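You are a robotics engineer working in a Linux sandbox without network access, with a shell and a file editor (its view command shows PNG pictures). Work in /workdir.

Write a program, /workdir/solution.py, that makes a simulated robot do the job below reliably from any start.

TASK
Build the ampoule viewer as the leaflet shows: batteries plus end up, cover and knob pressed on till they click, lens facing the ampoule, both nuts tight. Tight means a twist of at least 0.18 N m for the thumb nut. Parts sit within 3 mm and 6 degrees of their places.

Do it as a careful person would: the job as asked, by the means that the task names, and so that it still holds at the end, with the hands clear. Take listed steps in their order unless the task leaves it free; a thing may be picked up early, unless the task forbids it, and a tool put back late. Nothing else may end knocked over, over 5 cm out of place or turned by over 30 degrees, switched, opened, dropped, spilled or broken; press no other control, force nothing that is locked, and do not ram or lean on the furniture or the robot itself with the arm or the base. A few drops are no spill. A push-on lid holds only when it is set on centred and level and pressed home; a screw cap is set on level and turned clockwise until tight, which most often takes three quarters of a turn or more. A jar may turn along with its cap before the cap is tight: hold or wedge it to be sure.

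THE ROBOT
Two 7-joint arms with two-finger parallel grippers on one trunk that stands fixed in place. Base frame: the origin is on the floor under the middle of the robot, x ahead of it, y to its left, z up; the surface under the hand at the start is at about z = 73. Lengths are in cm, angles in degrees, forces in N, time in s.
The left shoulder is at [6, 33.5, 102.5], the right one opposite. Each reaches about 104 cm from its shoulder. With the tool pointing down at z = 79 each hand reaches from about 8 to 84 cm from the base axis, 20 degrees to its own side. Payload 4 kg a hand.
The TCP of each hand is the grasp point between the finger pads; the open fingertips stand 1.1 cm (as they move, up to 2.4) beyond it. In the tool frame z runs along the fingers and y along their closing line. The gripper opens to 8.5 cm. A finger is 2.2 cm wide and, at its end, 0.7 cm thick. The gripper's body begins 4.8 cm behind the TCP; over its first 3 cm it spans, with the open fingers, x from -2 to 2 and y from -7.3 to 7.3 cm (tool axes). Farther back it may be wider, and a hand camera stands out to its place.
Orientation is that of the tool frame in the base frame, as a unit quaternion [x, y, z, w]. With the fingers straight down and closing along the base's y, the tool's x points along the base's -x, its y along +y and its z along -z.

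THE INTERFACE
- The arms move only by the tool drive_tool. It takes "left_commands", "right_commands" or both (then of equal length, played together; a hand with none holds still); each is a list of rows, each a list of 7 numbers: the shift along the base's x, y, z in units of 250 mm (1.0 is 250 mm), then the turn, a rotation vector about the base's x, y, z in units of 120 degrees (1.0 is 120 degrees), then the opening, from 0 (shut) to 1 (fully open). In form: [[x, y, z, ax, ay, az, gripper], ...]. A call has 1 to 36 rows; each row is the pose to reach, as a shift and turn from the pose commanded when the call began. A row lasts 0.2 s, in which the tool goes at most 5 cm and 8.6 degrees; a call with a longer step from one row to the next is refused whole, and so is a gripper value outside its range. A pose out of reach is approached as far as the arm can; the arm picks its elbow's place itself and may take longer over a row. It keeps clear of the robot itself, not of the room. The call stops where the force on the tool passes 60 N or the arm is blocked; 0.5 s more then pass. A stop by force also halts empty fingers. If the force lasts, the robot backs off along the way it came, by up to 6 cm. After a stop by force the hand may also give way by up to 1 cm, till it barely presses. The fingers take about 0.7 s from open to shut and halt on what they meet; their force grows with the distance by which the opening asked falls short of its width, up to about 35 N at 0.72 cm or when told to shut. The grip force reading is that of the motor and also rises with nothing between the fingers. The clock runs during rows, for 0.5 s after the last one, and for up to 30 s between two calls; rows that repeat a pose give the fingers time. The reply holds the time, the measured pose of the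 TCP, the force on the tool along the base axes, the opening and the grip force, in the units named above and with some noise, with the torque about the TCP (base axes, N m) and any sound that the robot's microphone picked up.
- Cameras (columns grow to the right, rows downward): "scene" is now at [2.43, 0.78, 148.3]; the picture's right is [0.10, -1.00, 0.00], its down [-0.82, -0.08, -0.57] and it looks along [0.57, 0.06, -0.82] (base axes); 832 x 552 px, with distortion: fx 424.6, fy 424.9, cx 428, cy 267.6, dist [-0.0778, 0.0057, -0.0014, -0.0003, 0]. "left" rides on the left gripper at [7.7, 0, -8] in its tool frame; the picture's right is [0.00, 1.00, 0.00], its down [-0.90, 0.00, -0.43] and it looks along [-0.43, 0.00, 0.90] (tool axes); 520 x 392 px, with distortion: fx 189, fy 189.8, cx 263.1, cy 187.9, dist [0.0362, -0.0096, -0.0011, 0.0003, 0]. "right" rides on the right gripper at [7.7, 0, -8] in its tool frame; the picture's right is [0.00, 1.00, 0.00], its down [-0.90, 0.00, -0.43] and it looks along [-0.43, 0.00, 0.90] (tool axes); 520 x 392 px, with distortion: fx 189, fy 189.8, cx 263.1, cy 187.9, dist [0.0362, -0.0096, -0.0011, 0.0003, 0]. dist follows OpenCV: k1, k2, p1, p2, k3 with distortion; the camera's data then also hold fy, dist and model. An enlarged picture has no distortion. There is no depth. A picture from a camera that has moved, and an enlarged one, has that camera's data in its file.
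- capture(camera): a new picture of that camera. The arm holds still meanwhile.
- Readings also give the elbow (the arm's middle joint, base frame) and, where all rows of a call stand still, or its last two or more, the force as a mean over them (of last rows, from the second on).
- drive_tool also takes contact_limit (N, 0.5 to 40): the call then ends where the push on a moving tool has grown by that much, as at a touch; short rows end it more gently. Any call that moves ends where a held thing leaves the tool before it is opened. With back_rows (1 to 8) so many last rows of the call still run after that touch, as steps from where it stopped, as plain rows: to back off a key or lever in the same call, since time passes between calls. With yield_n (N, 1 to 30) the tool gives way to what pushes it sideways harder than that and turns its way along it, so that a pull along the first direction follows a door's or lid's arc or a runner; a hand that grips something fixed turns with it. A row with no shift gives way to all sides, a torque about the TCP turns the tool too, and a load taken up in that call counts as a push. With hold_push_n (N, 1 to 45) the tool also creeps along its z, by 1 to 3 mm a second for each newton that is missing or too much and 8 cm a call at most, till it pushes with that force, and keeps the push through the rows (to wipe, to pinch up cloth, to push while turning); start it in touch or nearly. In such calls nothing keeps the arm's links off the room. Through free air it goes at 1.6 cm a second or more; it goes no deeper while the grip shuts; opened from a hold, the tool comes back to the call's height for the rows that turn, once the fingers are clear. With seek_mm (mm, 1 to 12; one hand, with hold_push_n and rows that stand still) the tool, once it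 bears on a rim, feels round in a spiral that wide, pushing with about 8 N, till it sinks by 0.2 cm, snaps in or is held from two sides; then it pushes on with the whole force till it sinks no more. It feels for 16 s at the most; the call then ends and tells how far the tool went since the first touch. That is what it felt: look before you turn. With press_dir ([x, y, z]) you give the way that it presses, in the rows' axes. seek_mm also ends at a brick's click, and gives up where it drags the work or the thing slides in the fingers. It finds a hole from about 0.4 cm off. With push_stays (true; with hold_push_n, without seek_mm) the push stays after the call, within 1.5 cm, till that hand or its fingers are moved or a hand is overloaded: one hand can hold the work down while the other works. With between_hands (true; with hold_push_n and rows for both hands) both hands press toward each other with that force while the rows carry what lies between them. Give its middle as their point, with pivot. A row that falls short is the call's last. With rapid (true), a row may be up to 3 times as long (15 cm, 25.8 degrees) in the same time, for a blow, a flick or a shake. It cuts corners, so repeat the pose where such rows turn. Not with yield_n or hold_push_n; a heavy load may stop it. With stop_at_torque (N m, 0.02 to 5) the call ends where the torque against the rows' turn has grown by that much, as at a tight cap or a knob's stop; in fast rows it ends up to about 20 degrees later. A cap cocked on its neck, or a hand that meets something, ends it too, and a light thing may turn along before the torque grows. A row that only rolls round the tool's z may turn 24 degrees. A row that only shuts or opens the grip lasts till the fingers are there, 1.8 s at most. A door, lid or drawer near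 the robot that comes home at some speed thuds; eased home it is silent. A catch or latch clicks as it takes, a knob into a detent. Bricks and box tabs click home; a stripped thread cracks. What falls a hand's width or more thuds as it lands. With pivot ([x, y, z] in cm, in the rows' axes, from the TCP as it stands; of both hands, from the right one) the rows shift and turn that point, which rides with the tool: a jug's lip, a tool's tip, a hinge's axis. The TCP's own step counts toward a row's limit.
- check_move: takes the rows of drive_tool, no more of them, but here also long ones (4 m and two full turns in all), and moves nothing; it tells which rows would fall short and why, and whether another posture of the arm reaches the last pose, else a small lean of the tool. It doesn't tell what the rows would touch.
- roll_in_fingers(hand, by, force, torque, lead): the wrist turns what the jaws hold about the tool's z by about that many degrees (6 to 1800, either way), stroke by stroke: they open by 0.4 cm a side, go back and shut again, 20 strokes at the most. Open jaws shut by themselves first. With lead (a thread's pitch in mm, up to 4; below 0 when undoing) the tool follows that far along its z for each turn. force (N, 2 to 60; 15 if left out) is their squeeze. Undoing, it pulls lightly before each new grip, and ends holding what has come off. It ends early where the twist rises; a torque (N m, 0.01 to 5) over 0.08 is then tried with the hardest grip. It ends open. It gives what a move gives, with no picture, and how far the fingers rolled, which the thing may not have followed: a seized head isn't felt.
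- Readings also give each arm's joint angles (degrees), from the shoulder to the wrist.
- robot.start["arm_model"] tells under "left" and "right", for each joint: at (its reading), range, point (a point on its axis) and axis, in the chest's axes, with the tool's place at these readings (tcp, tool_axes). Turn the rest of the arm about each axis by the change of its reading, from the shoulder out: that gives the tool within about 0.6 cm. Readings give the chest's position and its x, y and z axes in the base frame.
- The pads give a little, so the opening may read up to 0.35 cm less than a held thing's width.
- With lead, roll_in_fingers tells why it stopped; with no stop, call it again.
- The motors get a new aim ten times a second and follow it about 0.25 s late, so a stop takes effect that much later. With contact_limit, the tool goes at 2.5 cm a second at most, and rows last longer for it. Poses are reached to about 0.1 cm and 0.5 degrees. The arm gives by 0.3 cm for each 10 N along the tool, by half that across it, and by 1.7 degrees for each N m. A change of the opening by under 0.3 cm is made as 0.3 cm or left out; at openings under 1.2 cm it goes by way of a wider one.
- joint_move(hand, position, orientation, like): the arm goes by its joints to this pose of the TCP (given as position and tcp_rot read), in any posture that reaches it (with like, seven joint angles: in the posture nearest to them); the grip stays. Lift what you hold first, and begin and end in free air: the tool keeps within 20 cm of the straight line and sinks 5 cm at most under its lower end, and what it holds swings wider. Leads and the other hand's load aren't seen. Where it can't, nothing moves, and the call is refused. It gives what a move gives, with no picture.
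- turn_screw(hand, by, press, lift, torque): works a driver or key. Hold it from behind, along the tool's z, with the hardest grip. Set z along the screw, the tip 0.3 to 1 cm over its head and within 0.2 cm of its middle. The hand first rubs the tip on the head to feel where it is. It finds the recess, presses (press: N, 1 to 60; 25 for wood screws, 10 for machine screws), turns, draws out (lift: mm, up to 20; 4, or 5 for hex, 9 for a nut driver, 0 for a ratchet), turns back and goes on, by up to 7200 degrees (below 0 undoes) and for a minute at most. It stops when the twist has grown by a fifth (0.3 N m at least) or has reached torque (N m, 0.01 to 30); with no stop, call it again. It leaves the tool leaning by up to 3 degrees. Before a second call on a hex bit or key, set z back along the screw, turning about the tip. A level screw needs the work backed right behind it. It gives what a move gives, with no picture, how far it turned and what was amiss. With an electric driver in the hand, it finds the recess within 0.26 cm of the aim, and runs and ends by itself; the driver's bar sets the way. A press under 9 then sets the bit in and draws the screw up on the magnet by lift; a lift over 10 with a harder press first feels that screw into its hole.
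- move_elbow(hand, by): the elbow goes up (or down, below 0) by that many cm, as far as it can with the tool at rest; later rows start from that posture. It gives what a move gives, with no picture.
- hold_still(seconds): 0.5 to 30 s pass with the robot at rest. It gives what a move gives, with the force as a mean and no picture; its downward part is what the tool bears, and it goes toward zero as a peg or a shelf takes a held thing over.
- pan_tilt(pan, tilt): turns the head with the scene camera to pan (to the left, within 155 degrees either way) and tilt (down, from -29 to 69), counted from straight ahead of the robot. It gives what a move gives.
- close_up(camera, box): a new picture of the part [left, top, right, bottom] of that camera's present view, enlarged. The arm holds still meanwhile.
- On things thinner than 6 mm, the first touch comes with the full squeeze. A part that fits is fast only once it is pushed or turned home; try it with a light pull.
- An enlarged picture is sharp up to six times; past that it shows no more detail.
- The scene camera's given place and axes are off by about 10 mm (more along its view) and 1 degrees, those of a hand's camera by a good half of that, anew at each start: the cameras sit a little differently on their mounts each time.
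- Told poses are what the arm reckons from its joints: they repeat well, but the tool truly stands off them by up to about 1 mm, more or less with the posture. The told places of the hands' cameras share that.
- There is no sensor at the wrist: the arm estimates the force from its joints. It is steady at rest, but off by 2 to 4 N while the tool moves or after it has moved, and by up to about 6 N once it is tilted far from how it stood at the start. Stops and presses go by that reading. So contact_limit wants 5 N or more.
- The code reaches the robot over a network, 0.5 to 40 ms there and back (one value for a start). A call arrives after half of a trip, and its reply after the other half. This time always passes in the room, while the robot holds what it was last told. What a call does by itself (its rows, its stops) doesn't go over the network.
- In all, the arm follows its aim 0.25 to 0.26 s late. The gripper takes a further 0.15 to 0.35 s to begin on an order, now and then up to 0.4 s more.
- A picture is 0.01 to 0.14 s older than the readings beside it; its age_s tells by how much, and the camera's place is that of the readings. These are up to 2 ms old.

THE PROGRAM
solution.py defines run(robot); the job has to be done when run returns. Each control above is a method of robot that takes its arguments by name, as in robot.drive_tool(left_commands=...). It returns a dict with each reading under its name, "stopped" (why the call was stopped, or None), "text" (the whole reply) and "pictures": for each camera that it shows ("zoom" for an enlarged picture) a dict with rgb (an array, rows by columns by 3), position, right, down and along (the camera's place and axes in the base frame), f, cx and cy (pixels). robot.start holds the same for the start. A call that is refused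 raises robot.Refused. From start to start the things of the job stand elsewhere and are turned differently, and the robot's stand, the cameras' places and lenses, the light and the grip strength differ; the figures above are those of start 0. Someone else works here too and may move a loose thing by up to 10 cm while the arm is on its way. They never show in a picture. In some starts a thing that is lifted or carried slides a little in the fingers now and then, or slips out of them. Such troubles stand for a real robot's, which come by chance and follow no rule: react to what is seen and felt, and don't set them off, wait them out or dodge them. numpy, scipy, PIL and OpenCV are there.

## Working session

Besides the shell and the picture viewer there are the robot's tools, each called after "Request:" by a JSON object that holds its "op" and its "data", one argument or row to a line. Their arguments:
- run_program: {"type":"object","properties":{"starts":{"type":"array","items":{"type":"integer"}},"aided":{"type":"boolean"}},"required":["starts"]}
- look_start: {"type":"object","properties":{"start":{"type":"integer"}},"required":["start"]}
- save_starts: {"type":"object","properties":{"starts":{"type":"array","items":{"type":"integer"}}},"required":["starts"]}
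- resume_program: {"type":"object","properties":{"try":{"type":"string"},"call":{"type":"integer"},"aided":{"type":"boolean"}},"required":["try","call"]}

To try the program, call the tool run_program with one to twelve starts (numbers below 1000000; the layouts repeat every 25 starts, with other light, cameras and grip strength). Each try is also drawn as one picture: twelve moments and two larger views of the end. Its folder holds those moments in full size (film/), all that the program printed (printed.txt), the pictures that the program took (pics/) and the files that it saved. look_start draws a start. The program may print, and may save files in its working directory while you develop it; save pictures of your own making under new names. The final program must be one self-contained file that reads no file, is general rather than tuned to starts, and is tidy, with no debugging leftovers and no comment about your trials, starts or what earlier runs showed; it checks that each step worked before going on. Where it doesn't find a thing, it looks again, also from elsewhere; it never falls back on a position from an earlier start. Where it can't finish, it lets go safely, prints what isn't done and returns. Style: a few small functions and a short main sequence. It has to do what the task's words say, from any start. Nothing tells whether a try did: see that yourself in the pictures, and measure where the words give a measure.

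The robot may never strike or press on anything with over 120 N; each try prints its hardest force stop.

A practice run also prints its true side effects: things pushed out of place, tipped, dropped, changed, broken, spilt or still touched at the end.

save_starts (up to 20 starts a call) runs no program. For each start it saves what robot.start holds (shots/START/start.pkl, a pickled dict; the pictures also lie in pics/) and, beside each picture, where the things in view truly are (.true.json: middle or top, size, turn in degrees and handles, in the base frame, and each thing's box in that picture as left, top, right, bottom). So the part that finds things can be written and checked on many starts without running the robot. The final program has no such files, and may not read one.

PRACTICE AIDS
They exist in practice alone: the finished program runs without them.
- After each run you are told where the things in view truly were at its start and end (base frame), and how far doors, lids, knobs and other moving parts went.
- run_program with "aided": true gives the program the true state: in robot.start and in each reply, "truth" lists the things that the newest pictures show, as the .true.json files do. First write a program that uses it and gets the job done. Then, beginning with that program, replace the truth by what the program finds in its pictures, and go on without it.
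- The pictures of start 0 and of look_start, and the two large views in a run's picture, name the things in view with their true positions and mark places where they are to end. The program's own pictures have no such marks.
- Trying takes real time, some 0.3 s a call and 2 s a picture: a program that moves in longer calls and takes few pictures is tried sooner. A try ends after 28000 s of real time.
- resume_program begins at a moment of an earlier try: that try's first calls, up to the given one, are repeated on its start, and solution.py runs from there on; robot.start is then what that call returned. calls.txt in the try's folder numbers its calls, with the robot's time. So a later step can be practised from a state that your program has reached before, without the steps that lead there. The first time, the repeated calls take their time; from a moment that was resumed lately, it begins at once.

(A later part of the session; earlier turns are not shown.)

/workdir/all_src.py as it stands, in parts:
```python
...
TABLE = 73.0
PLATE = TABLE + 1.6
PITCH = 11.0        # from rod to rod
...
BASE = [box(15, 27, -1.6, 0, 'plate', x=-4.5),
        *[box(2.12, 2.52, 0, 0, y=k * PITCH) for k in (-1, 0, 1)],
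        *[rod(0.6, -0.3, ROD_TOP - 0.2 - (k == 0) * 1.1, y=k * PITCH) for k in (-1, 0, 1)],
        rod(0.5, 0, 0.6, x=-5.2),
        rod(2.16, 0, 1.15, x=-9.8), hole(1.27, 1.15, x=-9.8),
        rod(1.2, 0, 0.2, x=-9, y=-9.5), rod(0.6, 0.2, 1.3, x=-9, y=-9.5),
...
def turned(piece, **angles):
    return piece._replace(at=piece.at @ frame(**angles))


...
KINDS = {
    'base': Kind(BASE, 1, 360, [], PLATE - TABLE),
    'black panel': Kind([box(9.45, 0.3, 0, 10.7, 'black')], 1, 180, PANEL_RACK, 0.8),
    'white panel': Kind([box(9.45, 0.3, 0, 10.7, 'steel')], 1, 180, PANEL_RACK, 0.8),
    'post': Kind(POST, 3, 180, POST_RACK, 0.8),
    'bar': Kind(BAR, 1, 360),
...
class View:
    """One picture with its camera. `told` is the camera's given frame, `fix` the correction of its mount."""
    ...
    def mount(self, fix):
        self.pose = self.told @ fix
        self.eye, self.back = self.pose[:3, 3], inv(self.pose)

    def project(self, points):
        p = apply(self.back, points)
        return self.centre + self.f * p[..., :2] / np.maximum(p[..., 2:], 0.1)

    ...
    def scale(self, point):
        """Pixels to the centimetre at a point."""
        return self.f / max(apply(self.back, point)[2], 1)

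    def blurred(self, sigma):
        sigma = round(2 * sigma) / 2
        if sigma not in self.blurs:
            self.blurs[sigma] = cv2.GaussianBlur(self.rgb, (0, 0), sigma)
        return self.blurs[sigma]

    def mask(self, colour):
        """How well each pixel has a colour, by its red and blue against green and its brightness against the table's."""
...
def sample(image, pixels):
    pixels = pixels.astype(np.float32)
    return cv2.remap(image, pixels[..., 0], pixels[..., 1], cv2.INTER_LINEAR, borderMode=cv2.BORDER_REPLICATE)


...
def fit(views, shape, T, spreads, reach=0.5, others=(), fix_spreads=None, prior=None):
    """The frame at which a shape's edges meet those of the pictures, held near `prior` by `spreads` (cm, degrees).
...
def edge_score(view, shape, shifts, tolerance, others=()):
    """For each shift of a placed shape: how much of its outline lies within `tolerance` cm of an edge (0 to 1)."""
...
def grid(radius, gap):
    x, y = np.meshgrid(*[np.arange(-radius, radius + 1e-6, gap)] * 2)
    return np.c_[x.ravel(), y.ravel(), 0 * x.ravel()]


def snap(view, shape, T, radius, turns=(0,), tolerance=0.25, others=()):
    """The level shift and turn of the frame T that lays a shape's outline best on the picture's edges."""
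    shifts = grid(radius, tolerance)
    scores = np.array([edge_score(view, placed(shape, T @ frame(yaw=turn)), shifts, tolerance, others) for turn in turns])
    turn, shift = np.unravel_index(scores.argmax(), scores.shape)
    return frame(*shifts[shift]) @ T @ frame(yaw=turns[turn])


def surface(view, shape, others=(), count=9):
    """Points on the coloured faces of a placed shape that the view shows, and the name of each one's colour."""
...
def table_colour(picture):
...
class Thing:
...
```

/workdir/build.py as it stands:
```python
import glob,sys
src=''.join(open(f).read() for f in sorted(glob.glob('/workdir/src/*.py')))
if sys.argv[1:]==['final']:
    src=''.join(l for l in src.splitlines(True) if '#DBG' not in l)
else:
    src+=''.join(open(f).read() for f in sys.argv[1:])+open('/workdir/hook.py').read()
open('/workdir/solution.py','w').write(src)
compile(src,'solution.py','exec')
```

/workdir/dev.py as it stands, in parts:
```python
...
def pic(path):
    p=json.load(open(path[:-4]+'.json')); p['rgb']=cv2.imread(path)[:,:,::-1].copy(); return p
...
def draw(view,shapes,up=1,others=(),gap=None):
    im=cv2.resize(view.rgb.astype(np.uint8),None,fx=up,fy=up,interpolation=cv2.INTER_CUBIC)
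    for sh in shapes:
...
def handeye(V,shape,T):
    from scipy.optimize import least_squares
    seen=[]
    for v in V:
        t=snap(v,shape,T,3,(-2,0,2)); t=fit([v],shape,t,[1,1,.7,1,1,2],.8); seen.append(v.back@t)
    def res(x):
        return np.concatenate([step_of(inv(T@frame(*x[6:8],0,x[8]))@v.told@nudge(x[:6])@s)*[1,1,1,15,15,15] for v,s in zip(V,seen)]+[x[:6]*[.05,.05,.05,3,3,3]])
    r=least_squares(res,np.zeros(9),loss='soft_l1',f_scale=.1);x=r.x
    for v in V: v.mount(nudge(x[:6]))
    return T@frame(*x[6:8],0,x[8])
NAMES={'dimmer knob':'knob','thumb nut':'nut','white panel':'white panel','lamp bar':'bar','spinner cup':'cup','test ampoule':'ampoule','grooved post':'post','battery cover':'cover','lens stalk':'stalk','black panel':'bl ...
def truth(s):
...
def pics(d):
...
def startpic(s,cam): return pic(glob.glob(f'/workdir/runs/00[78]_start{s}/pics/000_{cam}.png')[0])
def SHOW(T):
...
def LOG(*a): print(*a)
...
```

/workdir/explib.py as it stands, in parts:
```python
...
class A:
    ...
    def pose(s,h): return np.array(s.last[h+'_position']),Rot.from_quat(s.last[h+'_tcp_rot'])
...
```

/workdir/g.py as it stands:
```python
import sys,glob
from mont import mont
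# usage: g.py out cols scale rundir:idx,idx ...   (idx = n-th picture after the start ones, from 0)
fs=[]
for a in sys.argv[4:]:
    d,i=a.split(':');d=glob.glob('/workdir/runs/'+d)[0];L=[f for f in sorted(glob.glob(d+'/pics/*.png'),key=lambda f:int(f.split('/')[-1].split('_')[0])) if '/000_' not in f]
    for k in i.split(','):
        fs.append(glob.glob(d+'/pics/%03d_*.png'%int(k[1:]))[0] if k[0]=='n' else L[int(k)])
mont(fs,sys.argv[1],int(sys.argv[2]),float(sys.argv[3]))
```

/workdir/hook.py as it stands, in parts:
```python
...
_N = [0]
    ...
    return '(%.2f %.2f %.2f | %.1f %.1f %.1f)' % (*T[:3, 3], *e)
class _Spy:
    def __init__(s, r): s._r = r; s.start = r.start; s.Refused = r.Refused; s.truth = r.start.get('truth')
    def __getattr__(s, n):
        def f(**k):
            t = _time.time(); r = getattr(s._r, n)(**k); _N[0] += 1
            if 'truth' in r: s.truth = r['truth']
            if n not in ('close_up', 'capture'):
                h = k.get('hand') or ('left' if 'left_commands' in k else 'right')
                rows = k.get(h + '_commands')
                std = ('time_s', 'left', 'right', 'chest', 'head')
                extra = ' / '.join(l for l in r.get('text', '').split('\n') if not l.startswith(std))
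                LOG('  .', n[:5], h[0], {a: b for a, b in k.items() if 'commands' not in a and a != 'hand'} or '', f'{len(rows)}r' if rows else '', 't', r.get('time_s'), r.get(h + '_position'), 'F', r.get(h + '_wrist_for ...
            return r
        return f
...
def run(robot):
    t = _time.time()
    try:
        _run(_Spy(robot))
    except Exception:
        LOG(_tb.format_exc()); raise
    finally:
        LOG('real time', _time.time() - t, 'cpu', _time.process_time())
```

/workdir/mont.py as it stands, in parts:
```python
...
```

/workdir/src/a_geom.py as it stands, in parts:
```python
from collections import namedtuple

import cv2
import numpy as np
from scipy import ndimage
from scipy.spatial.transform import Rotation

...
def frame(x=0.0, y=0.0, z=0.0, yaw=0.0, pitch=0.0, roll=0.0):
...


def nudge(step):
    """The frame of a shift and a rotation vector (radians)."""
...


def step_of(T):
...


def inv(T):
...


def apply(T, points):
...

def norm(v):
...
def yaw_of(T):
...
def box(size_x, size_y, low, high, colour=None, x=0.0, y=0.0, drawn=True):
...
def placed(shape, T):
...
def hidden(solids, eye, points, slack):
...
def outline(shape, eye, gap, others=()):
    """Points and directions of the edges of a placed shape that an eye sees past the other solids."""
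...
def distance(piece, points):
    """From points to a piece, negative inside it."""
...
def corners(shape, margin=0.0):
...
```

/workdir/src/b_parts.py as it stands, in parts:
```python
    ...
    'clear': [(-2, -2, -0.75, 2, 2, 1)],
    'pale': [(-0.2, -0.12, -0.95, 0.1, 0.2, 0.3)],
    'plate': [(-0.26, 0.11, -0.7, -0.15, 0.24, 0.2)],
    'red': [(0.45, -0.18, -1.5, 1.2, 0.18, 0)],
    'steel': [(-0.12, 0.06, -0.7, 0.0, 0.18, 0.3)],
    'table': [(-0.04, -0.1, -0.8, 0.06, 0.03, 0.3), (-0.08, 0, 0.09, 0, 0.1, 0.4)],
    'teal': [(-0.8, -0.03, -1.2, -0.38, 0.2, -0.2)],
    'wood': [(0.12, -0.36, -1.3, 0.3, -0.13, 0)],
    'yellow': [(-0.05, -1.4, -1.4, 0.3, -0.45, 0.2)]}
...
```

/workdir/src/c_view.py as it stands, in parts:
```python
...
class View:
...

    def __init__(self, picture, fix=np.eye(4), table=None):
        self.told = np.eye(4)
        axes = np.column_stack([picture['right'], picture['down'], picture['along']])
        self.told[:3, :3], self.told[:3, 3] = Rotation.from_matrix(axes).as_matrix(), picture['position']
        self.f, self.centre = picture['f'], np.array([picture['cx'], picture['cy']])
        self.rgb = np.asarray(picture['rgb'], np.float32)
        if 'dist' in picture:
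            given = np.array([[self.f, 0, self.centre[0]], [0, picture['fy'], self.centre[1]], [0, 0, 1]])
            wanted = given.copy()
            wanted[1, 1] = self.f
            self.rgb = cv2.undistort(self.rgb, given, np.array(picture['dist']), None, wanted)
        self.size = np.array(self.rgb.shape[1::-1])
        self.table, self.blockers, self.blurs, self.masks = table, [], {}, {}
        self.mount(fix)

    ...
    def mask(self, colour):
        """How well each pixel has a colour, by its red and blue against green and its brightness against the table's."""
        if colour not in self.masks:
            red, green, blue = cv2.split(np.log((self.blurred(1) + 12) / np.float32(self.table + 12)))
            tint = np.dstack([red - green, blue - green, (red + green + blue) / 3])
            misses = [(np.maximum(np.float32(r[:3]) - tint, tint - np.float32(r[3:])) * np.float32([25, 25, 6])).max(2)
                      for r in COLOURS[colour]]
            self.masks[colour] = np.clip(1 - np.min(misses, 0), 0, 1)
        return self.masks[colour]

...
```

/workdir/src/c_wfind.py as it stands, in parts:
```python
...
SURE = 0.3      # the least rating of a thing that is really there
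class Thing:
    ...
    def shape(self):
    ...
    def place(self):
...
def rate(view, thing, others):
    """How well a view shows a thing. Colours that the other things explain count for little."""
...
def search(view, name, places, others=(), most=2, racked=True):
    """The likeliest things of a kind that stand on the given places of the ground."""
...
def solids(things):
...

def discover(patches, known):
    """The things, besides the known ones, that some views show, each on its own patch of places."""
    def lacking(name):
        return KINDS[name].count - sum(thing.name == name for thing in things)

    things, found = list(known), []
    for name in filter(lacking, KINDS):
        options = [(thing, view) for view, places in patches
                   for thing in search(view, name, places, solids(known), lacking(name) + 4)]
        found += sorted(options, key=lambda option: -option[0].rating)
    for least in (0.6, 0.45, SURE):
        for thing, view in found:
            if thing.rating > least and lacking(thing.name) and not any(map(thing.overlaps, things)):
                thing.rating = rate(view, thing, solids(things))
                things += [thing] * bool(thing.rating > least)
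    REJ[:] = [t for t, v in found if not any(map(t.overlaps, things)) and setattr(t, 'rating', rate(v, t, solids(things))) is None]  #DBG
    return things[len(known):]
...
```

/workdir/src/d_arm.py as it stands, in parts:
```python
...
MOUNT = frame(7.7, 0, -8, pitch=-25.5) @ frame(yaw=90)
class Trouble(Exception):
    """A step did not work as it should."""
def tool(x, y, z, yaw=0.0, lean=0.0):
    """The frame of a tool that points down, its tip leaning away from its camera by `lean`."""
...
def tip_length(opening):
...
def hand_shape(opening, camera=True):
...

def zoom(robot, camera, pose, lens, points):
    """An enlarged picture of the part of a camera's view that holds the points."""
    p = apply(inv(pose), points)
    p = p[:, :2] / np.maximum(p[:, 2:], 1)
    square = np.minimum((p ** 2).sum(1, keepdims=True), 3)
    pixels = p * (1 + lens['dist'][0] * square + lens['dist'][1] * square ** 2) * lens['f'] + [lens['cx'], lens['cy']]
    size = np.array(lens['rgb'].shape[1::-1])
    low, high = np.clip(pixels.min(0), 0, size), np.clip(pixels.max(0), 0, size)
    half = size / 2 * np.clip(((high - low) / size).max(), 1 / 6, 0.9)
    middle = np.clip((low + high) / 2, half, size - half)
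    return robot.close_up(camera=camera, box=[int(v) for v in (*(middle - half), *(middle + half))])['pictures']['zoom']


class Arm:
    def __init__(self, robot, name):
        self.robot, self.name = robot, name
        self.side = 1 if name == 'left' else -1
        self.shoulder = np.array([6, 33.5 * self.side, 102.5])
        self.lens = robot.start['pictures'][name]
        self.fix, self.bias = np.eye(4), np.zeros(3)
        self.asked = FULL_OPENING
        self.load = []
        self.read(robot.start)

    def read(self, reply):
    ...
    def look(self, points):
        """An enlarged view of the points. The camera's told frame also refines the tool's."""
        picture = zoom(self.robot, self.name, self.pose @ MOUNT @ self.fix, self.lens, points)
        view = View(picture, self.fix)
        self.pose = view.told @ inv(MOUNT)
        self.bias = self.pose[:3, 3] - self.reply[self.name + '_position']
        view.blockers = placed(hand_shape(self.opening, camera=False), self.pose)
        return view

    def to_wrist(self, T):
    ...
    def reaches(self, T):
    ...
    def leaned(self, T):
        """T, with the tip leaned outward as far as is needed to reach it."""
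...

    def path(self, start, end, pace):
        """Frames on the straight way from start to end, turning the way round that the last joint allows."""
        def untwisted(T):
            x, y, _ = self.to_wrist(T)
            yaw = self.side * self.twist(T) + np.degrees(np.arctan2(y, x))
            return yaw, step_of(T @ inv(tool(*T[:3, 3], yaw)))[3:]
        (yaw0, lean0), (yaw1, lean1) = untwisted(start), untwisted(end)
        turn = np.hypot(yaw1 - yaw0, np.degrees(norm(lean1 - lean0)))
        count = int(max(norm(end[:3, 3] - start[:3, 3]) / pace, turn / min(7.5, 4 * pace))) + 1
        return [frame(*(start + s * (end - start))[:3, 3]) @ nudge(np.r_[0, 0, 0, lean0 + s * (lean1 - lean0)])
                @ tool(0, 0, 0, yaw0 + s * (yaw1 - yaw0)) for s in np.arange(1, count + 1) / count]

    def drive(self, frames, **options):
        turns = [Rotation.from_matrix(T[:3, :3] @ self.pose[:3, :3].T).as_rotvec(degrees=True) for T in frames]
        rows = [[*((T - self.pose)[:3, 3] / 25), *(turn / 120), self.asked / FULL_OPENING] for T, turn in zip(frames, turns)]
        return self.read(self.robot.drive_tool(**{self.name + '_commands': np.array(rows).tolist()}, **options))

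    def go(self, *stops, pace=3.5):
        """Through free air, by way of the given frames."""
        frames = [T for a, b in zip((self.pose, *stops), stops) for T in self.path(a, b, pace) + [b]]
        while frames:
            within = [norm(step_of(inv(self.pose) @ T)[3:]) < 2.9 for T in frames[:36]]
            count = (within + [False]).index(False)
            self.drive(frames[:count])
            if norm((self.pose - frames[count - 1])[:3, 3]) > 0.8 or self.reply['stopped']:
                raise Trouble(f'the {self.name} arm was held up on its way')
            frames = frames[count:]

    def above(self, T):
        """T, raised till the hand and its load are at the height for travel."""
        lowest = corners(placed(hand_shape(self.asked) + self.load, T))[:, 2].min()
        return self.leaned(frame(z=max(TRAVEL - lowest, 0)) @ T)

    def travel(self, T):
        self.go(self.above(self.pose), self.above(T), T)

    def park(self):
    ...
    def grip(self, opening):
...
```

```bash
cd /workdir && python3 - <<'E'
p='src/a_geom.py';s=open(p).read()
s=s.replace("from collections import namedtuple\n","from collections import namedtuple\nfrom functools import lru_cache\n").replace("from scipy import ndimage\n","from scipy.optimize import least_squares\n")
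s+='''

def skin(piece, gap):
    """Points all over a piece's surface."""
    p = np.stack(np.meshgrid(*[np.linspace(-1, 1, int(2 * half / gap) + 2) for half in piece.half]), -1).reshape(-1, 3)
    p = p[np.abs(p).max(1) == 1]
    if piece.round:
        p[:, :2] *= (np.abs(p[:, :2]).max(1) / (norm(p[:, :2]) + 1e-9))[:, None]
    return apply(piece.at, p * piece.half)
'''
open(p,'w').write(s)
p='src/c_wfind.py';s=open(p).read()
s=s.replace("def discover(patches, known):","def discover(patches, known, names):").replace("filter(lacking, KINDS)","filter(lacking, names)")
open(p,'w').write(s)
p='src/d_arm.py';s=open(p).read()
s=s.replace('''def zoom(''','''@lru_cache
def hand_points(opening):
    return np.vstack([skin(piece, 0.7 + 0.04 * piece.half.max()) for piece in hand_shape(opening)])


def clearances(points, obstacles):
    """From some points to each obstacle near them."""
    low, high = points.min(0) - 2, points.max(0) + 2
    near = [(piece, corners([piece])) for piece in obstacles]
    return np.array([distance(piece, points[points[:, 2] < c[:, 2].max() + 2]).min(initial=9) for piece, c in near
                     if (c.max(0) > low).all() and (c.min(0) < high).all()] + [9])


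def zoom(''')
s=s.replace('''        self.fix, self.bias = np.eye(4), np.zeros(3)
''','''        self.table = table_colour(self.lens)
        self.fix, self.bias, self.base = np.eye(4), np.zeros(3), None
''')
s=s.replace("View(picture, self.fix)","View(picture, self.fix, self.table)")
a=s.index('    def path(');b=s.index('    def drive(')
s=s[:a]+'''    def path(self, start, end, pace):
        """Frames on the straight way from start to end, turning the way round that the last joint allows."""
        def untwisted(T):
            x, y, _ = self.to_wrist(T)
            twist = self.twist(T)
            if abs((yaw_of(T) - yaw_of(self.pose) + 180) % 360 - 180) < 5 and norm((T - self.pose)[:2, 3]) < 15:
                twist += 360 * round((170 - self.reply[self.name + '_joint angles'][6] - twist) / 360)
            yaw = self.side * twist + np.degrees(np.arctan2(y, x))
            return yaw, step_of(T @ inv(tool(*T[:3, 3], yaw)))[3:]
        (yaw0, lean0), (yaw1, lean1) = untwisted(start), untwisted(end)
        turn = np.hypot(yaw1 - yaw0, np.degrees(norm(lean1 - lean0)))
        count = int(max(norm(end[:3, 3] - start[:3, 3]) / pace, turn / min(7.5, 4 * pace))) + 1
        return [frame(*(start + s * (end - start))[:3, 3]) @ nudge(np.r_[0, 0, 0, lean0 + s * (lean1 - lean0)])
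                @ tool(0, 0, 0, yaw0 + s * (yaw1 - yaw0)) for s in np.arange(1, count + 1) / count]

'''+s[b:]
s=s.replace('''    def above(self, T):''','''    def feel(self, T, limit, pace=0.5):
        """Straight toward T until the push has grown by the limit; tells how far the tool falls short."""
        pace = max(pace, norm((T - self.pose)[:3, 3]) / 35)
        self.drive(self.path(self.pose, T, pace)[:36], contact_limit=limit)
        return norm((T - self.pose)[:3, 3])

    def above(self, T):''')
s=s.replace('''        self.go(self.above(self.pose), self.above(T), T)
''','''        """Up, over and down to T; the turning is done well before the leaflets."""
        ends = [self.above(self.pose), self.above(T)]
        inner = [frame(x=min(TURNING - end[0, 3], 0)) @ end for end in ends]
        self.go(ends[0], *inner, ends[1], T)
''')
s=s.replace("MOUNT =","TURNING = 70.0      # the hand turns no farther ahead than this\nMOUNT =")
s=s.replace("for T in self.path(a, b, pace) + [b]]","if norm(step_of(inv(a) @ b)) > 0.002\n                  for T in self.path(a, b, pace) + [b]]")
open(p,'w').write(s)
E
cat > src/e_bench.py <<'E'


# ---------------------------------------------------------------- the bench and what is known of it

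LEAFLETS = [turned(box(1, width, 0, 26, x=23.4, y=y), pitch=15) for y, width in ((0, 48), (62, 40), (-62, 40))]


class Bench:
    def __init__(self, robot):
        self.robot, self.arms = robot, [Arm(robot, 'left'), Arm(robot, 'right')]
        self.lens, self.fix, self.table = robot.start['pictures']['scene'], np.eye(4), None
        self.base, self.fitted, self.loose, self.racks = None, [], [], []

    def obstacles(self, but=None):
        return solids(thing for thing in [self.base, *self.fitted, *self.loose] if thing is not but) + self.racks

    def places(self, x, y, radius, gap):
        """Places on the table or the plate, before the leaflets."""
        places = grid(radius, gap) + [x, y, TABLE]
        places[distance(self.base.shape[0], places + [0, 0, 0.8]) < -0.5, 2] = PLATE
        local = apply(inv(self.base.pose), places)
        return places[(local[:, 0] < 18.5) | (np.abs(local[:, 1]) > 24)]

    def overview(self):
        for arm in self.arms:
            arm.park()
        self.lens = self.robot.capture(camera='scene')['pictures']['scene']
        self.table = table_colour(self.lens)
        return View(self.lens, self.fix, self.table)

    def close_view(self, points):
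        return View(zoom(self.robot, 'scene', View(self.lens, self.fix).pose, self.lens, points), self.fix, self.table)

    def find_base(self):
        view = self.overview()
        found = [thing for y in (-15, 20) for thing in search(view, 'base', grid(18, 0.75) + [58, y, TABLE], most=1)]
        self.base = max(found, key=lambda thing: thing.rating, default=None)
        if not found or self.base.rating < 0.4:
            raise Trouble('the base is not to be seen')

    def calibrate(self):
        """Find how each camera sits on its mount, from its views of the base."""
        scene = self.close_view(corners(self.base.shape, 2))
        seen = scene.back @ fit([scene], BASE, self.base.pose, [1, 1, 2, 1.5, 1.5, 2], 0.5)
        for arm in self.arms:
            views = []
            for yaw in (15, 100, 185):
                arm.travel(arm.leaned(self.base.pose @ frame(-3, 0, 20.5, yaw * arm.side) @ tool(2, 0, 0)))
                views.append(arm.look(corners(self.base.shape[:1], 1.5)))
            arm.fix, arm.base = mount_of(views, self.base.pose)
            self.base.pose = arm.base
            LOG('calib', arm.name, SHOW(arm.fix), SHOW(arm.base), [round(float(rate(v, self.base, [])), 2) for v in views])  #DBG
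            arm.park()
        scene.mount(inv(scene.told) @ self.base.pose @ inv(seen))
        fit([scene], BASE, self.base.pose, np.zeros(6), 0.1, fix_spreads=[1, 1, 1.5, 1, 1, 1])
        self.fix = inv(scene.told) @ scene.pose
        LOG('scene fix', SHOW(self.fix))  #DBG

    def survey(self):
        """Find the loose things anew from the head; those that it cannot see now are remembered."""
        wide, (x0, y0, _) = self.overview(), self.base.place
        tiles = [(x0 + x, y0 + y) for x in (-19, 11) for y in (-32, 0, 32)]
        close = [(self.close_view(corners([box(34, 36, TABLE, TABLE + 8, x=x, y=y)])), self.places(x, y, 17, 0.5)) for x, y in tiles]
        known = [self.base, *self.fitted]
        found = discover([(wide, self.places(x0 + 5, y0 + y, 25, 0.75)) for y in (-30, 0, 30)], known, ['bar'])
        found += discover(close, known + found, [name for name in KINDS if name != 'bar'])
        for thing in self.loose:
            if sum(t.name == thing.name for t in known + found) < thing.kind.count and not any(map(thing.overlaps, found)):
                found.append(thing)
        self.loose = found
        LOG('survey', '; '.join('%s %.1f,%.1f,%.1f %d r%d' % (t.name, *t.place, yaw_of(t.pose), 100 * t.rating) for t in found if t.name != 'vial'))  #DBG


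def mount_of(views, base):
    """The correction of a hand camera's mount and the base's frame, from views of the base from several sides."""
    seen = [view.back @ fit([view], BASE, snap(view, BASE, base, 4, (-3, -1, 1, 3)), [1, 1, 0.7, 1, 1, 2], 0.8) for view in views]

    def misses(x):
        each = [step_of(inv(base @ frame(*x[6:8], 0, x[8])) @ view.told @ nudge(x[:6]) @ T) for view, T in zip(views, seen)]
        return np.r_[np.ravel(np.array(each) * [1, 1, 1, 15, 15, 15]), x[:6] * [0.05, 0.05, 0.05, 3, 3, 3]]

    x = least_squares(misses, np.zeros(9), loss='soft_l1', f_scale=0.1).x
    for view in views:
        view.mount(nudge(x[:6]))
    base = fit(views, BASE, base @ frame(*x[6:8], 0, x[8]), [1, 1, 0.1, 0.1, 0.1, 2], 0.3, fix_spreads=[0.5] * 3 + [0.6] * 3)
    return inv(views[0].told) @ views[0].pose, base
E
cat > src/f_plan.py <<'E'


# ---------------------------------------------------------------- choosing a hold

# The tool's turn about the part; the width between the pads; the pads' height on it; how far the tips go past that.
GRIPS = {
    'post': [(0, 1.98, 9.9, 1.3), (90, 2.38, 9.9, 1.3)],
    'black panel': [(0, 0.3, 9.4, 1.3)],
    'white panel': [(0, 0.3, 9.4, 1.3)],
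    'battery': [(0, 2.58, 4.2, 0.6)],
    'cover': [(0, 4.18, 1.7, 1.0)],
    'knob': [(0, 2.16, 1.1, 0.7)],
    'cup': [(0, 3.18, 1.9, 0.9)],
    'stalk': [(0, 1.2, 3.0, 0.9)],
    'ampoule': [(0, 1.6, 3.1, 0.8)],
    'lens': [(0, 1.0, 5.6, 1.0), (90, 4.95, 4.02, 0.9)],
    'bar': [(0, 5.0, 0.95, 0.65), (180, 5.0, 0.95, 0.65)],
    'nut': [(0, 2.52, 0.95, 0.6)],
}
PLAY = 1.5      # how much wider than a part the fingers open

Hold = namedtuple('Hold', 'cost arm grasp width pick put')


def grasps(name, leans):
    for yaw, width, height, depth in GRIPS[name]:
        for lean in leans:
            back = tip_length(width) - depth + 1.1 * np.tan(np.radians(abs(lean)))
            yield abs(lean) / 8, width, frame(z=height) @ tool(0, 0, 0, yaw, lean) @ frame(z=-back)


def stance(arm, kind, pose, grasp, opening, rise, obstacles):
    """The cost and the part's frame for the best of the like ways in which an arm can hold a part at a pose."""
    best = np.inf, pose
    for turn in range(0, 360, kind.period or 15):
        part = pose @ frame(yaw=turn)
        T, high = part @ grasp, frame(z=rise) @ part @ grasp
        if arm.reaches(T) and arm.reaches(high):
            gaps = clearances(apply(T, hand_points(opening)), obstacles)
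            unseen = hidden(obstacles, (high @ MOUNT)[:3, 3], apply(pose, grid(0.6, 0.6) + [0, 0, rise / 2]), 0).mean()
            cost = 2 * (np.maximum(1.5 - gaps, 0) ** 2).sum() + 3 * unseen + abs(arm.twist(T) - 100) / 300
            if gaps.min() > 0.12 and cost < best[0]:
                best = cost, part
    return best


def plan(bench, thing, goal, rise, leans, arms):
    """The best hold by which an arm can take a thing and lower it, from a height, to a goal."""
    obstacles = bench.obstacles(but=thing) + placed(LEAFLETS, bench.base.pose @ frame(z=TABLE - PLATE))
    best = Hold(np.inf, *[None] * 5)
    for cost, width, grasp in grasps(thing.name, leans):
        for arm in arms:
            if cost < best.cost:
                taking, pick = stance(arm, thing.kind, thing.pose, grasp, width + PLAY, HOVER, obstacles + placed(thing.stand, thing.pose))
                if cost + taking < best.cost:
                    putting, put = stance(arm, thing.kind, goal, grasp, width + 1, rise, obstacles)
                    best = min(best, Hold(cost + taking + putting, arm, grasp, width, pick, put), key=lambda hold: hold.cost)
    return best if best.arm else None
E
cat > src/g_job.py <<'E'


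# ---------------------------------------------------------------- taking and setting

HOVER = 6.0     # above the grip, where the hand looks at a part before it takes it
LEANS = (0, 10, -10, 20, -20, 30)

# A part's frame on the base; how far above that it is clear of what takes it; the push that seats it.
Step = namedtuple('Step', 'name seat entry push')
STEPS = [
    Step('post', frame(0, -PITCH, -0.3, 90), 13.7, 8),
    Step('post', frame(0, 0, -0.3, 90), 12.6, 8),
    Step('post', frame(0, PITCH, -0.3, 90), 13.7, 8),
    Step('black panel', frame(0, PITCH / 2, 0, 90), 10.9, 8),
    Step('white panel', frame(0, -PITCH / 2, 0, 90), 10.9, 8),
    Step('battery', frame(-9, 10.3, 0.3), 3.3, 8),
    Step('battery', frame(-9, 7.3, 0.3), 3.3, 8),
    Step('knob', frame(-9, -9.5, 0.2), 1.1, 30),
    Step('cover', frame(-9, 8.8, 2.8, 90), 2.6, 30),
    Step('stalk', frame(-9.8, 0, 0), 1.15, 8),
    Step('cup', frame(-5.2, 0, 0), 0.7, 8),
    Step('ampoule', frame(-5.2, 0, 0.9), 2.0, 6),
    Step('lens', frame(-9.8, 0, 3.0, 90), 1.1, 8),
    Step('bar', frame(-0.7, 0, 10.9, -90), 2.5, 8),
    Step('nut', frame(0, PITCH, 12.5), 0.9, 8),
    Step('nut', frame(0, -PITCH, 12.5), 0.9, 8),
]


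def ready(bench, arm):
    for other in bench.arms:
        if other is not arm:
            other.park()


def inspect(bench, arm, thing):
    """Find a thing again from close by, and measure it."""
    others = bench.obstacles(but=thing)
    view = arm.look(corners(thing.shape, 2))
    found = search(view, thing.name, bench.places(*thing.place[:2], 2.5, 0.25), others, 2, bool(thing.stand))
    best = max(found, key=lambda found: found.rating, default=None)
    LOG('inspect', thing.name, SHOW(thing.pose), '->', best and SHOW(best.pose), best and best.rating)  #DBG
    if not best or best.rating < SURE:
        bench.loose.remove(thing)
        raise Trouble(f'the {thing.name} is no longer where it was seen')
    thing.pose = fit([view], thing.kind.shape, best.pose, [0.2, 0.2, 0.03, 0, 0, 3 * bool(thing.kind.period)], 0.15, others + placed(thing.stand, thing.pose))
    KEEP(view, thing.shape, 'inspect ' + thing.name)  #DBG


def take(bench, thing, hold):
    arm, T = hold.arm, hold.pick @ hold.grasp
    arm.asked = hold.width + PLAY
    arm.go(frame(z=HOVER - 1) @ T, frame(z=3.5) @ T)
    if arm.feel(T, 8) > 0.3:
        raise Trouble(f'the fingers met something at the {thing.name}')
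    arm.grip(max(hold.width - (0.4 if thing.name == 'ampoule' else 0.9), 0))
    if not -0.45 < arm.opening - hold.width < 0.3:
        raise Trouble(f'the fingers missed the {thing.name}')
    arm.held = inv(arm.pose) @ hold.pick
    arm.held[:3, :3], arm.held[1, 3] = inv(hold.grasp)[:3, :3], 0
    arm.load = placed(thing.kind.shape, arm.held)
    bench.loose.remove(thing)
    bench.racks += placed(thing.stand, thing.pose)
    thing.stand = []
    arm.go(frame(z=3) @ arm.pose, pace=1)


def sight(bench, arm, thing, goal, entry):
    """From above a goal on the base: where the held part sits in the hand, and where the base is."""
    part = placed(thing.kind.shape, arm.pose @ arm.held)
    view = arm.look(np.vstack([corners(part, 0.7), apply(arm.base @ goal, grid(2, 2) + [0, 0, max(entry - 6, 0)])]))
    others = bench.obstacles()
    T = fit([view], arm.load, arm.pose, [0.1, 0.03, 0.2, 0.7, 3, 0.7], 0.35, others)
    slid = inv(arm.pose) @ T
    arm.held = slid @ arm.held
    arm.load = placed(thing.kind.shape, arm.held)
    thing.pose = arm.pose @ arm.held
    base = fit([view], BASE, arm.base, [0.15, 0.15, 0.04, 0.05, 0.05, 0.1], 0.25, thing.shape + solids(bench.fitted))
    LOG('sight', thing.name, 'slid', SHOW(slid), 'base', SHOW(inv(arm.base) @ base), 'edges', edge_score(view, thing.shape, np.zeros((1, 3)), 0.04, others)[0])  #DBG
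    KEEP(view, thing.shape + placed(BASE, base), 'sight ' + thing.name)  #DBG
    return base


def insert(bench, arm, thing, step, goal):
    def at(height):
        return frame(z=height) @ base @ goal @ inv(arm.held)

    base = arm.base
    arm.travel(at(step.entry + 0.8))
    base = sight(bench, arm, thing, goal, step.entry)
    arm.go(at(step.entry + 0.3), pace=0.5)
    base = sight(bench, arm, thing, goal, step.entry)
    arm.go(at(step.entry + 0.25), pace=0.5)
    LOG('aim error', SHOW(inv(base @ goal) @ arm.pose @ arm.held))  #DBG
    short = arm.feel(at(-0.6), 8)
    LOG('stopped at', SHOW(inv(base @ goal) @ arm.pose @ arm.held))  #DBG
    if short > 1.2 or step.push > 10:
        arm.drive([arm.pose] * 5, hold_push_n=step.push, press_dir=[0, 0, -1], **({'seek_mm': 3} if short > step.entry + 0.3 else {}))
        LOG('pushed to', SHOW(inv(base @ goal) @ arm.pose @ arm.held))  #DBG
        if short > 3: arm.feel(at(-0.6), 8); LOG('stopped at', SHOW(inv(base @ goal) @ arm.pose @ arm.held))  #DBG
    if step.name == 'nut':
        arm.read(bench.robot.roll_in_fingers(hand=arm.name, by=1800, force=15, torque=0.3, lead=1.0))
        LOG('rolled to', SHOW(inv(base @ goal) @ arm.pose @ arm.held))  #DBG
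    thing.pose = arm.pose @ arm.held


def release(arm, hold):
    arm.grip(hold.width + 1)
    arm.load = []
    arm.go(frame(z=4.5) @ arm.pose, pace=1.5)


def fetch(bench, name, goal, rise, leans=LEANS):
    """Take a part of a kind in a hold that suits its goal."""
    if not any(thing.name == name for thing in bench.loose):
        bench.survey()
    options = [(plan(bench, thing, goal, rise, leans, bench.arms), thing) for thing in bench.loose if thing.name == name]
    options = [option for option in options if option[0]]
    if not options:
        raise Trouble(f'no {name} to take')
    hold, thing = min(options, key=lambda option: option[0].cost)
    arm = hold.arm
    LOG('plan', name, arm.name, 'cost', hold.cost, 'w', hold.width, SHOW(hold.pick @ hold.grasp), SHOW(hold.put @ hold.grasp))  #DBG
    ready(bench, arm)
    arm.asked = hold.width + PLAY
    arm.travel(frame(z=HOVER) @ hold.pick @ hold.grasp)
    inspect(bench, arm, thing)
    pick = min((thing.pose @ frame(yaw=turn) for turn in range(0, 360, thing.kind.period or 1)),
               key=lambda T: norm(step_of(inv(T) @ hold.pick)[3:]))
    hold = hold._replace(pick=pick)
    take(bench, thing, hold)
    return thing, hold


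def install(bench, step):
    thing, hold = fetch(bench, step.name, bench.base.pose @ step.seat, step.entry + 1, (0,) if step.name == 'nut' else LEANS)
    arm = hold.arm
    goal = inv(bench.base.pose) @ hold.put
    insert(bench, arm, thing, step, goal)
    release(arm, hold)
    others = bench.obstacles()
    view = arm.look(corners(thing.shape, 1))
    thing.pose = fit([view], thing.kind.shape, thing.pose, [0.05, 0.05, 0.4, 0.5, 0.5, 3 * bool(thing.kind.period)], 0.4, others)
    LOG('SEATED', step.name, SHOW(inv(arm.base @ goal) @ thing.pose), 'rate', rate(view, thing, others))  #DBG
    KEEP(view, thing.shape, 'seated ' + thing.name)  #DBG
    bench.fitted.append(thing)


def run(robot):
    bench = Bench(robot)
    bench.find_base()
    bench.calibrate()
    bench.survey()
    for step in STEPS:
        install(bench, step)
    for arm in bench.arms:
        arm.park()
E
python3 - <<'E'
p='/workdir/hook.py';s=open(p).read()
s=s.replace("class _Spy:","""_K = [0]
def KEEP(view, shape, text):
    im = np.ascontiguousarray(view.rgb.astype(np.uint8)[:, :, ::-1])
    P, D = outline(shape, view.eye, 7 / view.scale(shape[0].at[:3, 3]), view.blockers)
    for u in view.project(P):
        if abs(u).max() < 5000: cv2.circle(im, tuple(np.round(u * 16).astype(int).tolist()), 10, (255, 0, 255), -1, cv2.LINE_AA, 4)
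    cv2.putText(im, f'{_N[0]} {text}', (3, 16), 0, .6, (0, 0, 255), 2, cv2.LINE_AA)
    cv2.imwrite(f'k{_N[0]:03d}_{text.replace(" ", "_")}.jpg', im)
    _pickle.dump(dict(told=view.told, pose=view.pose, f=view.f, centre=view.centre, rgb=view.rgb.astype(np.uint8), table=view.table, blockers=[tuple(p) for p in view.blockers], shape=[tuple(p) for p in shape]), open(f'k{_N[0]:03d}.pkl', 'wb'))
class _Spy:""")
s=s.replace("LOG(_tb.format_exc()); raise","LOG(_tb.format_exc()[-700:])")
open(p,'w').write(s)
E
cat > k.py <<'E'
import sys,glob,cv2,numpy as np
# usage: k.py run cols scale pattern...   montage of kept pictures
d=glob.glob('/workdir/runs/'+sys.argv[1]+'*')[0];cols=int(sys.argv[2]);sc=float(sys.argv[3])
fs=sorted({f for p in sys.argv[4:] for f in glob.glob(f'{d}/**/k*{p}*.jpg',recursive=True)})
ims=[cv2.resize(cv2.imread(f),(int(520*sc),int(392*sc)),interpolation=cv2.INTER_AREA) for f in fs];h,w=ims[0].shape[:2]
M=np.zeros((h*((len(ims)+cols-1)//cols),w*cols,3),np.uint8)
for k,i in enumerate(ims): M[k//cols*h:k//cols*h+h,k%cols*w:k%cols*w+w]=i
cv2.imwrite('/workdir/m1.png',M);print(len(ims))
E
python3 build.py && python3 - <<'E'
exec(open('/workdir/dev.py').read())
for s in (0,4,8):
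    print([table_colour(startpic(s,c)) for c in ('scene','left','right')])
E
```

```text
[array([191.081, 171.751, 147.164], dtype=float32), array([160.411, 150.04 , 128.593], dtype=float32), array([181.504, 166.46 , 144.286], dtype=float32)]
[array([212.737, 196.04 , 170.287], dtype=float32), array([239.417, 225.076, 197.889], dtype=float32), array([199.544, 189.687, 167.409], dtype=float32)]
[array([236.975, 225.408, 205.762], dtype=float32), array([211.6  , 205.242, 197.625], dtype=float32), array([240.739, 230.512, 218.579], dtype=float32)]
```

Request:
{"op": "run_program", "data": {
  "starts": [1]
}}

```text
start 1: the program ran to its end; ended at 78 s after 27 calls; force stops 0; side effects: none; picture: runs/009_start1/film.png
truly, at the start (base frame, cm): grooved post middle [56.6, 33.5, 79.4], turned -77.0 degrees; grooved post middle [57.9, 28.0, 79.4], turned -77.0 degrees; grooved post middle [59.2, 22.6, 79.4], turned -77.0 degrees; black panel middle [70.7, 10.3, 79.1], turned -91.0 degrees; white panel middle [70.4, -2.9, 79.1], turned -91.0 degrees; lamp bar middle [66.7, 30.1, 73.8], turned -89.0 degrees; battery middle [73.6, 37.9, 75.5], turned 154.0 degrees; battery middle [37.7, 24.0, 75.5], turned -105.0 degrees; spinner cup middle [68.2, -18.5, 74.4], turned 147.0 degrees; lens stalk middle [63.2, -17.8, 75.0], turned -138.0 degrees; magnifying lens middle [62.5, -29.8, 76.3], turned 99.0 degrees; test ampoule middle [39.6, -30.5, 77.1], turned -98.0 degrees; thumb nut middle [77.4, -24.8, 73.7], turned 57.0 degrees; thumb nut middle [64.6, -13.2, 73.7], turned 95.0 degrees; battery cover middle [33.3, 0.9, 74.4], turned 87.0 degrees; dimmer knob middle [50.3, -22.2, 73.9], turned 89.0 degrees
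truly, at the end (base frame, cm): grooved post middle [56.6, 33.5, 79.4], turned -77.0 degrees; grooved post middle [57.9, 28.0, 79.4], turned -77.0 degrees; grooved post middle [59.2, 22.6, 79.4], turned -77.0 degrees; black panel middle [70.7, 10.3, 79.1], turned -91.0 degrees; white panel middle [70.4, -2.9, 79.1], turned -91.0 degrees; lamp bar middle [66.7, 30.1, 73.8], turned -89.0 degrees; battery middle [73.6, 37.9, 75.5], turned 154.0 degrees; battery middle [37.7, 24.0, 75.5], turned -105.0 degrees; spinner cup middle [68.2, -18.5, 74.4], turned 147.0 degrees; lens stalk middle [63.2, -17.8, 75.0], turned -138.0 degrees; magnifying lens middle [62.5, -29.8, 76.3], turned 99.0 degrees; test ampoule middle [39.6, -30.5, 77.1], turned -98.0 degrees; thumb nut middle [77.4, -24.8, 73.7], turned 57.0 degrees; thumb nut middle [64.6, -13.2, 73.7], turned 95.0 degrees; battery cover middle [33.3, 0.9, 74.4], turned 87.0 degrees; dimmer knob middle [50.3, -22.2, 73.9], turned 89.0 degrees
```

```bash
cd /workdir && ls runs/009_start1; cut -c1-330 runs/009_start1/log.txt | grep -v "  \. " 
```

```text
calls.txt
film
film.png
log.txt
pics
printed.txt
solution.py
[10] calib left (-0.60 -0.06 -0.53 | -0.1 -0.4 -0.2) (58.82 2.65 74.58 | 0.4 0.0 0.0) [0.72, 0.73, 0.79]
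[17] calib right (-0.47 0.31 0.08 | 0.1 0.1 0.2) (58.81 2.75 74.57 | -0.1 0.0 0.1) [0.71, 0.7, 0.76]
[18] scene fix (0.33 -0.20 -0.89 | 1.2 -0.7 -0.5)
[25] survey bar 66.8,30.4,73.0 -89 r49; black panel 70.6,10.5,73.8 88 r85; white panel 70.3,-2.7,73.8 90 r62; post 56.7,33.7,73.8 103 r79; post 58.0,28.3,73.8 104 r71; post 59.3,22.8,73.8 103 r60; block 40.3,-24.2,73.0 81 r71; cover 33.3,1.2,73.0 86 r99; battery 73.8,38.1,73.0 0 r74; battery 37.8,24.3,73.0 0 r61; cup 68.1,-18.3,
[25] plan post left cost 2.201 w 1.98 (56.65 33.94 85.00 | -76.6 -10.0 180.0) (58.79 -8.04 85.46 | -90.1 -9.9 180.0)
[27] inspect post (56.70 33.72 73.80 | 103.4 -0.0 0.0) -> (57.62 33.28 73.80 | 22.8 -0.0 -0.0) 0.104
[27] _run(_Spy(robot))
    ~~~~^^^^^^^^^^^^^
  File "solution.py", line 991, in run
    install(bench, step)
    ~~~~~~~^^^^^^^^^^^^^
  File "solution.py", line 972, in install
    thing, hold = fetch(bench, step.name, bench.base.pose @ step.seat, step.entry + 1, (0,) if step.name == 'nut' else LEANS)
                  ~~~~~^^^^^^^^^^^^^^^^^^^^^^^^^^^^^^^^^^^^^^^^^^^^^^^^^^^^^^^^^^^^^^^^^^^^^^^^^^^^^^^^^^^^^^^^^^^^^^^^^^^^^^
  File "solution.py", line 963, in fetch
    inspect(bench, arm, thing)
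    ~~~~~~~^^^^^^^^^^^^^^^^^^^
  File "solution.py", line 881, in inspect
    raise Trouble(f'the {thing.name} is no longer where it was seen')
<run_path>.Trouble: the post is no longer where it was seen

[27] real time 114.786 cpu 44.885
```

```bash
cd /workdir && rm -f m1.png; python3 g.py m1.png 3 0.9 009_start1:1,-1 && python3 - <<'E'
exec(open('/workdir/dev.py').read())
L=pics('009_start1');p=pic(L[-1]);tab=table_colour(pic('/workdir/runs/009_start1/pics/000_left.png'));print(tab,p['f'])
v=View(p,frame(-.6,-.06,-.53,-.1,-.4,-.2),tab);th=Thing('post',frame(56.7,33.72,73.8,103.4))
pp,n=surface(v,th.shape,[],6);px=v.project(pp);c=sample(v.blurred(1),px[None])[0];t=np.log((c+12)/(tab+12));t=np.c_[t[:,0]-t[:,1],t[:,2]-t[:,1],t.mean(1)]
for k in set(n): print(k,np.quantile(t[n==k],[.1,.5,.9],axis=0).T.round(2).tolist(),sample(v.mask(k),px[n==k][None]).mean())
cv2.imwrite('/workdir/m2.png',draw(v,[th.shape])[:,:,::-1])
E
```

```text
[169.538 163.037 150.868] 715.6
pale [[-0.07, -0.05, 0.12], [-0.1, 0.09, 0.14], [-0.9, -0.57, 0.39]] 0.67457
wood [[0.12, 0.15, 0.18], [-0.12, -0.1, -0.08], [-0.63, -0.5, -0.43]] 0.28226307
steel [[-0.09, -0.06, -0.05], [0.09, 0.11, 0.18], [-0.74, 0.35, 0.41]] 0.57869834
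```

View /workdir/m2.png

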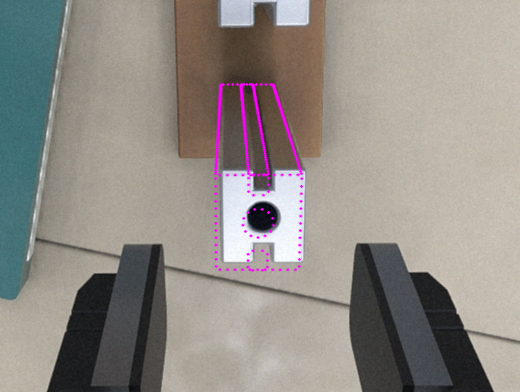

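```bash
cd /workdir && python3 - <<'E'
p='src/c_view.py';s=open(p).read()
s=s.replace("fix=np.eye(4), table=None):","fix=np.eye(4), table=None, leeway=1.0):")
s=s.replace("self.table, self.blockers, self.blurs, self.masks = table, [], {}, {}","self.table, self.leeway = table, leeway\n        self.blockers, self.blurs, self.masks = [], {}, {}")
s=s.replace("np.clip(1 - np.min(misses, 0), 0, 1)","np.clip(1 - np.min(misses, 0) / self.leeway, 0, 1)")
open(p,'w').write(s)
p='src/d_arm.py';s=open(p).read()
s=s.replace("View(picture, self.fix, self.table)","View(picture, self.fix, self.table, leeway=4)")
open(p,'w').write(s)
p='src/b_parts.py';s=open(p).read()
s=s.replace("(-0.12, 0.06, -0.7, 0.0, 0.18, 0.3)","(-0.12, 0.06, -0.7, 0.0, 0.18, 0.6)").replace("(-0.2, -0.12, -0.95, 0.1, 0.2, 0.3)","(-0.2, -0.12, -0.95, 0.1, 0.2, 0.6)").replace("(0.12, -0.36, -1.3, 0.3, -0.13, 0)","(0.11, -0.36, -1.3, 0.3, -0.11, 0)")
open(p,'w').write(s)
E
python3 build.py
cat > l.sh <<'E'
#!/bin/bash
# l.sh run [all]: the log without (or with) the robot's calls
for f in /workdir/runs/$1*/log.txt; do echo "== $f"; if [ -z "$2" ]; then grep -v "  \. " $f | cut -c1-${W:-230}; else cut -c1-${W:-260} $f; fi; done
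E
chmod +x l.sh
```

```text
(no output)
```

Request:
{"op": "run_program", "data": {
  "starts": [1]
}}

```text
start 1: the program ran to its end; ended at 193 s after 88 calls; force stops 0; side effects: none; picture: runs/010_start1/film.png
truly, at the start (base frame, cm): grooved post middle [56.6, 33.5, 79.4], turned -77.0 degrees; grooved post middle [57.9, 28.0, 79.4], turned -77.0 degrees; grooved post middle [59.2, 22.6, 79.4], turned -77.0 degrees; black panel middle [70.7, 10.3, 79.1], turned -91.0 degrees; white panel middle [70.4, -2.9, 79.1], turned -91.0 degrees; lamp bar middle [66.7, 30.1, 73.8], turned -89.0 degrees; battery middle [73.6, 37.9, 75.5], turned 154.0 degrees; battery middle [37.7, 24.0, 75.5], turned -105.0 degrees; spinner cup middle [68.2, -18.5, 74.4], turned 147.0 degrees; lens stalk middle [63.2, -17.8, 75.0], turned -138.0 degrees; magnifying lens middle [62.5, -29.8, 76.3], turned 99.0 degrees; test ampoule middle [39.6, -30.5, 77.1], turned -98.0 degrees; thumb nut middle [77.4, -24.8, 73.7], turned 57.0 degrees; thumb nut middle [64.6, -13.2, 73.7], turned 95.0 degrees; battery cover middle [33.3, 0.9, 74.4], turned 87.0 degrees; dimmer knob middle [50.3, -22.2, 73.9], turned 89.0 degrees
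truly, at the end (base frame, cm): grooved post middle [58.8, -8.4, 79.8], turned -90.0 degrees; grooved post middle [58.8, 2.5, 79.8], turned -90.0 degrees; grooved post middle [58.8, 13.5, 79.8], turned -90.0 degrees; black panel middle [58.8, 7.9, 79.9], turned -90.0 degrees; white panel middle [70.5, -2.9, 79.1], turned -89.0 degrees; lamp bar middle [66.7, 30.1, 73.8], turned -89.0 degrees; battery middle [73.6, 37.9, 75.5], turned 154.0 degrees; battery middle [37.7, 24.0, 75.5], turned -105.0 degrees; spinner cup middle [68.2, -18.5, 74.4], turned 147.0 degrees; lens stalk middle [63.2, -17.8, 75.0], turned -138.0 degrees; magnifying lens middle [62.5, -29.8, 76.3], turned 99.0 degrees; test ampoule middle [39.6, -30.5, 77.1], turned -98.0 degrees; thumb nut middle [77.4, -24.8, 73.7], turned 57.0 degrees; thumb nut middle [64.6, -13.2, 73.7], turned 95.0 degrees; battery cover middle [33.3, 0.9, 74.4], turned 87.0 degrees; dimmer knob middle [50.3, -22.2, 73.9], turned 89.0 degrees
```

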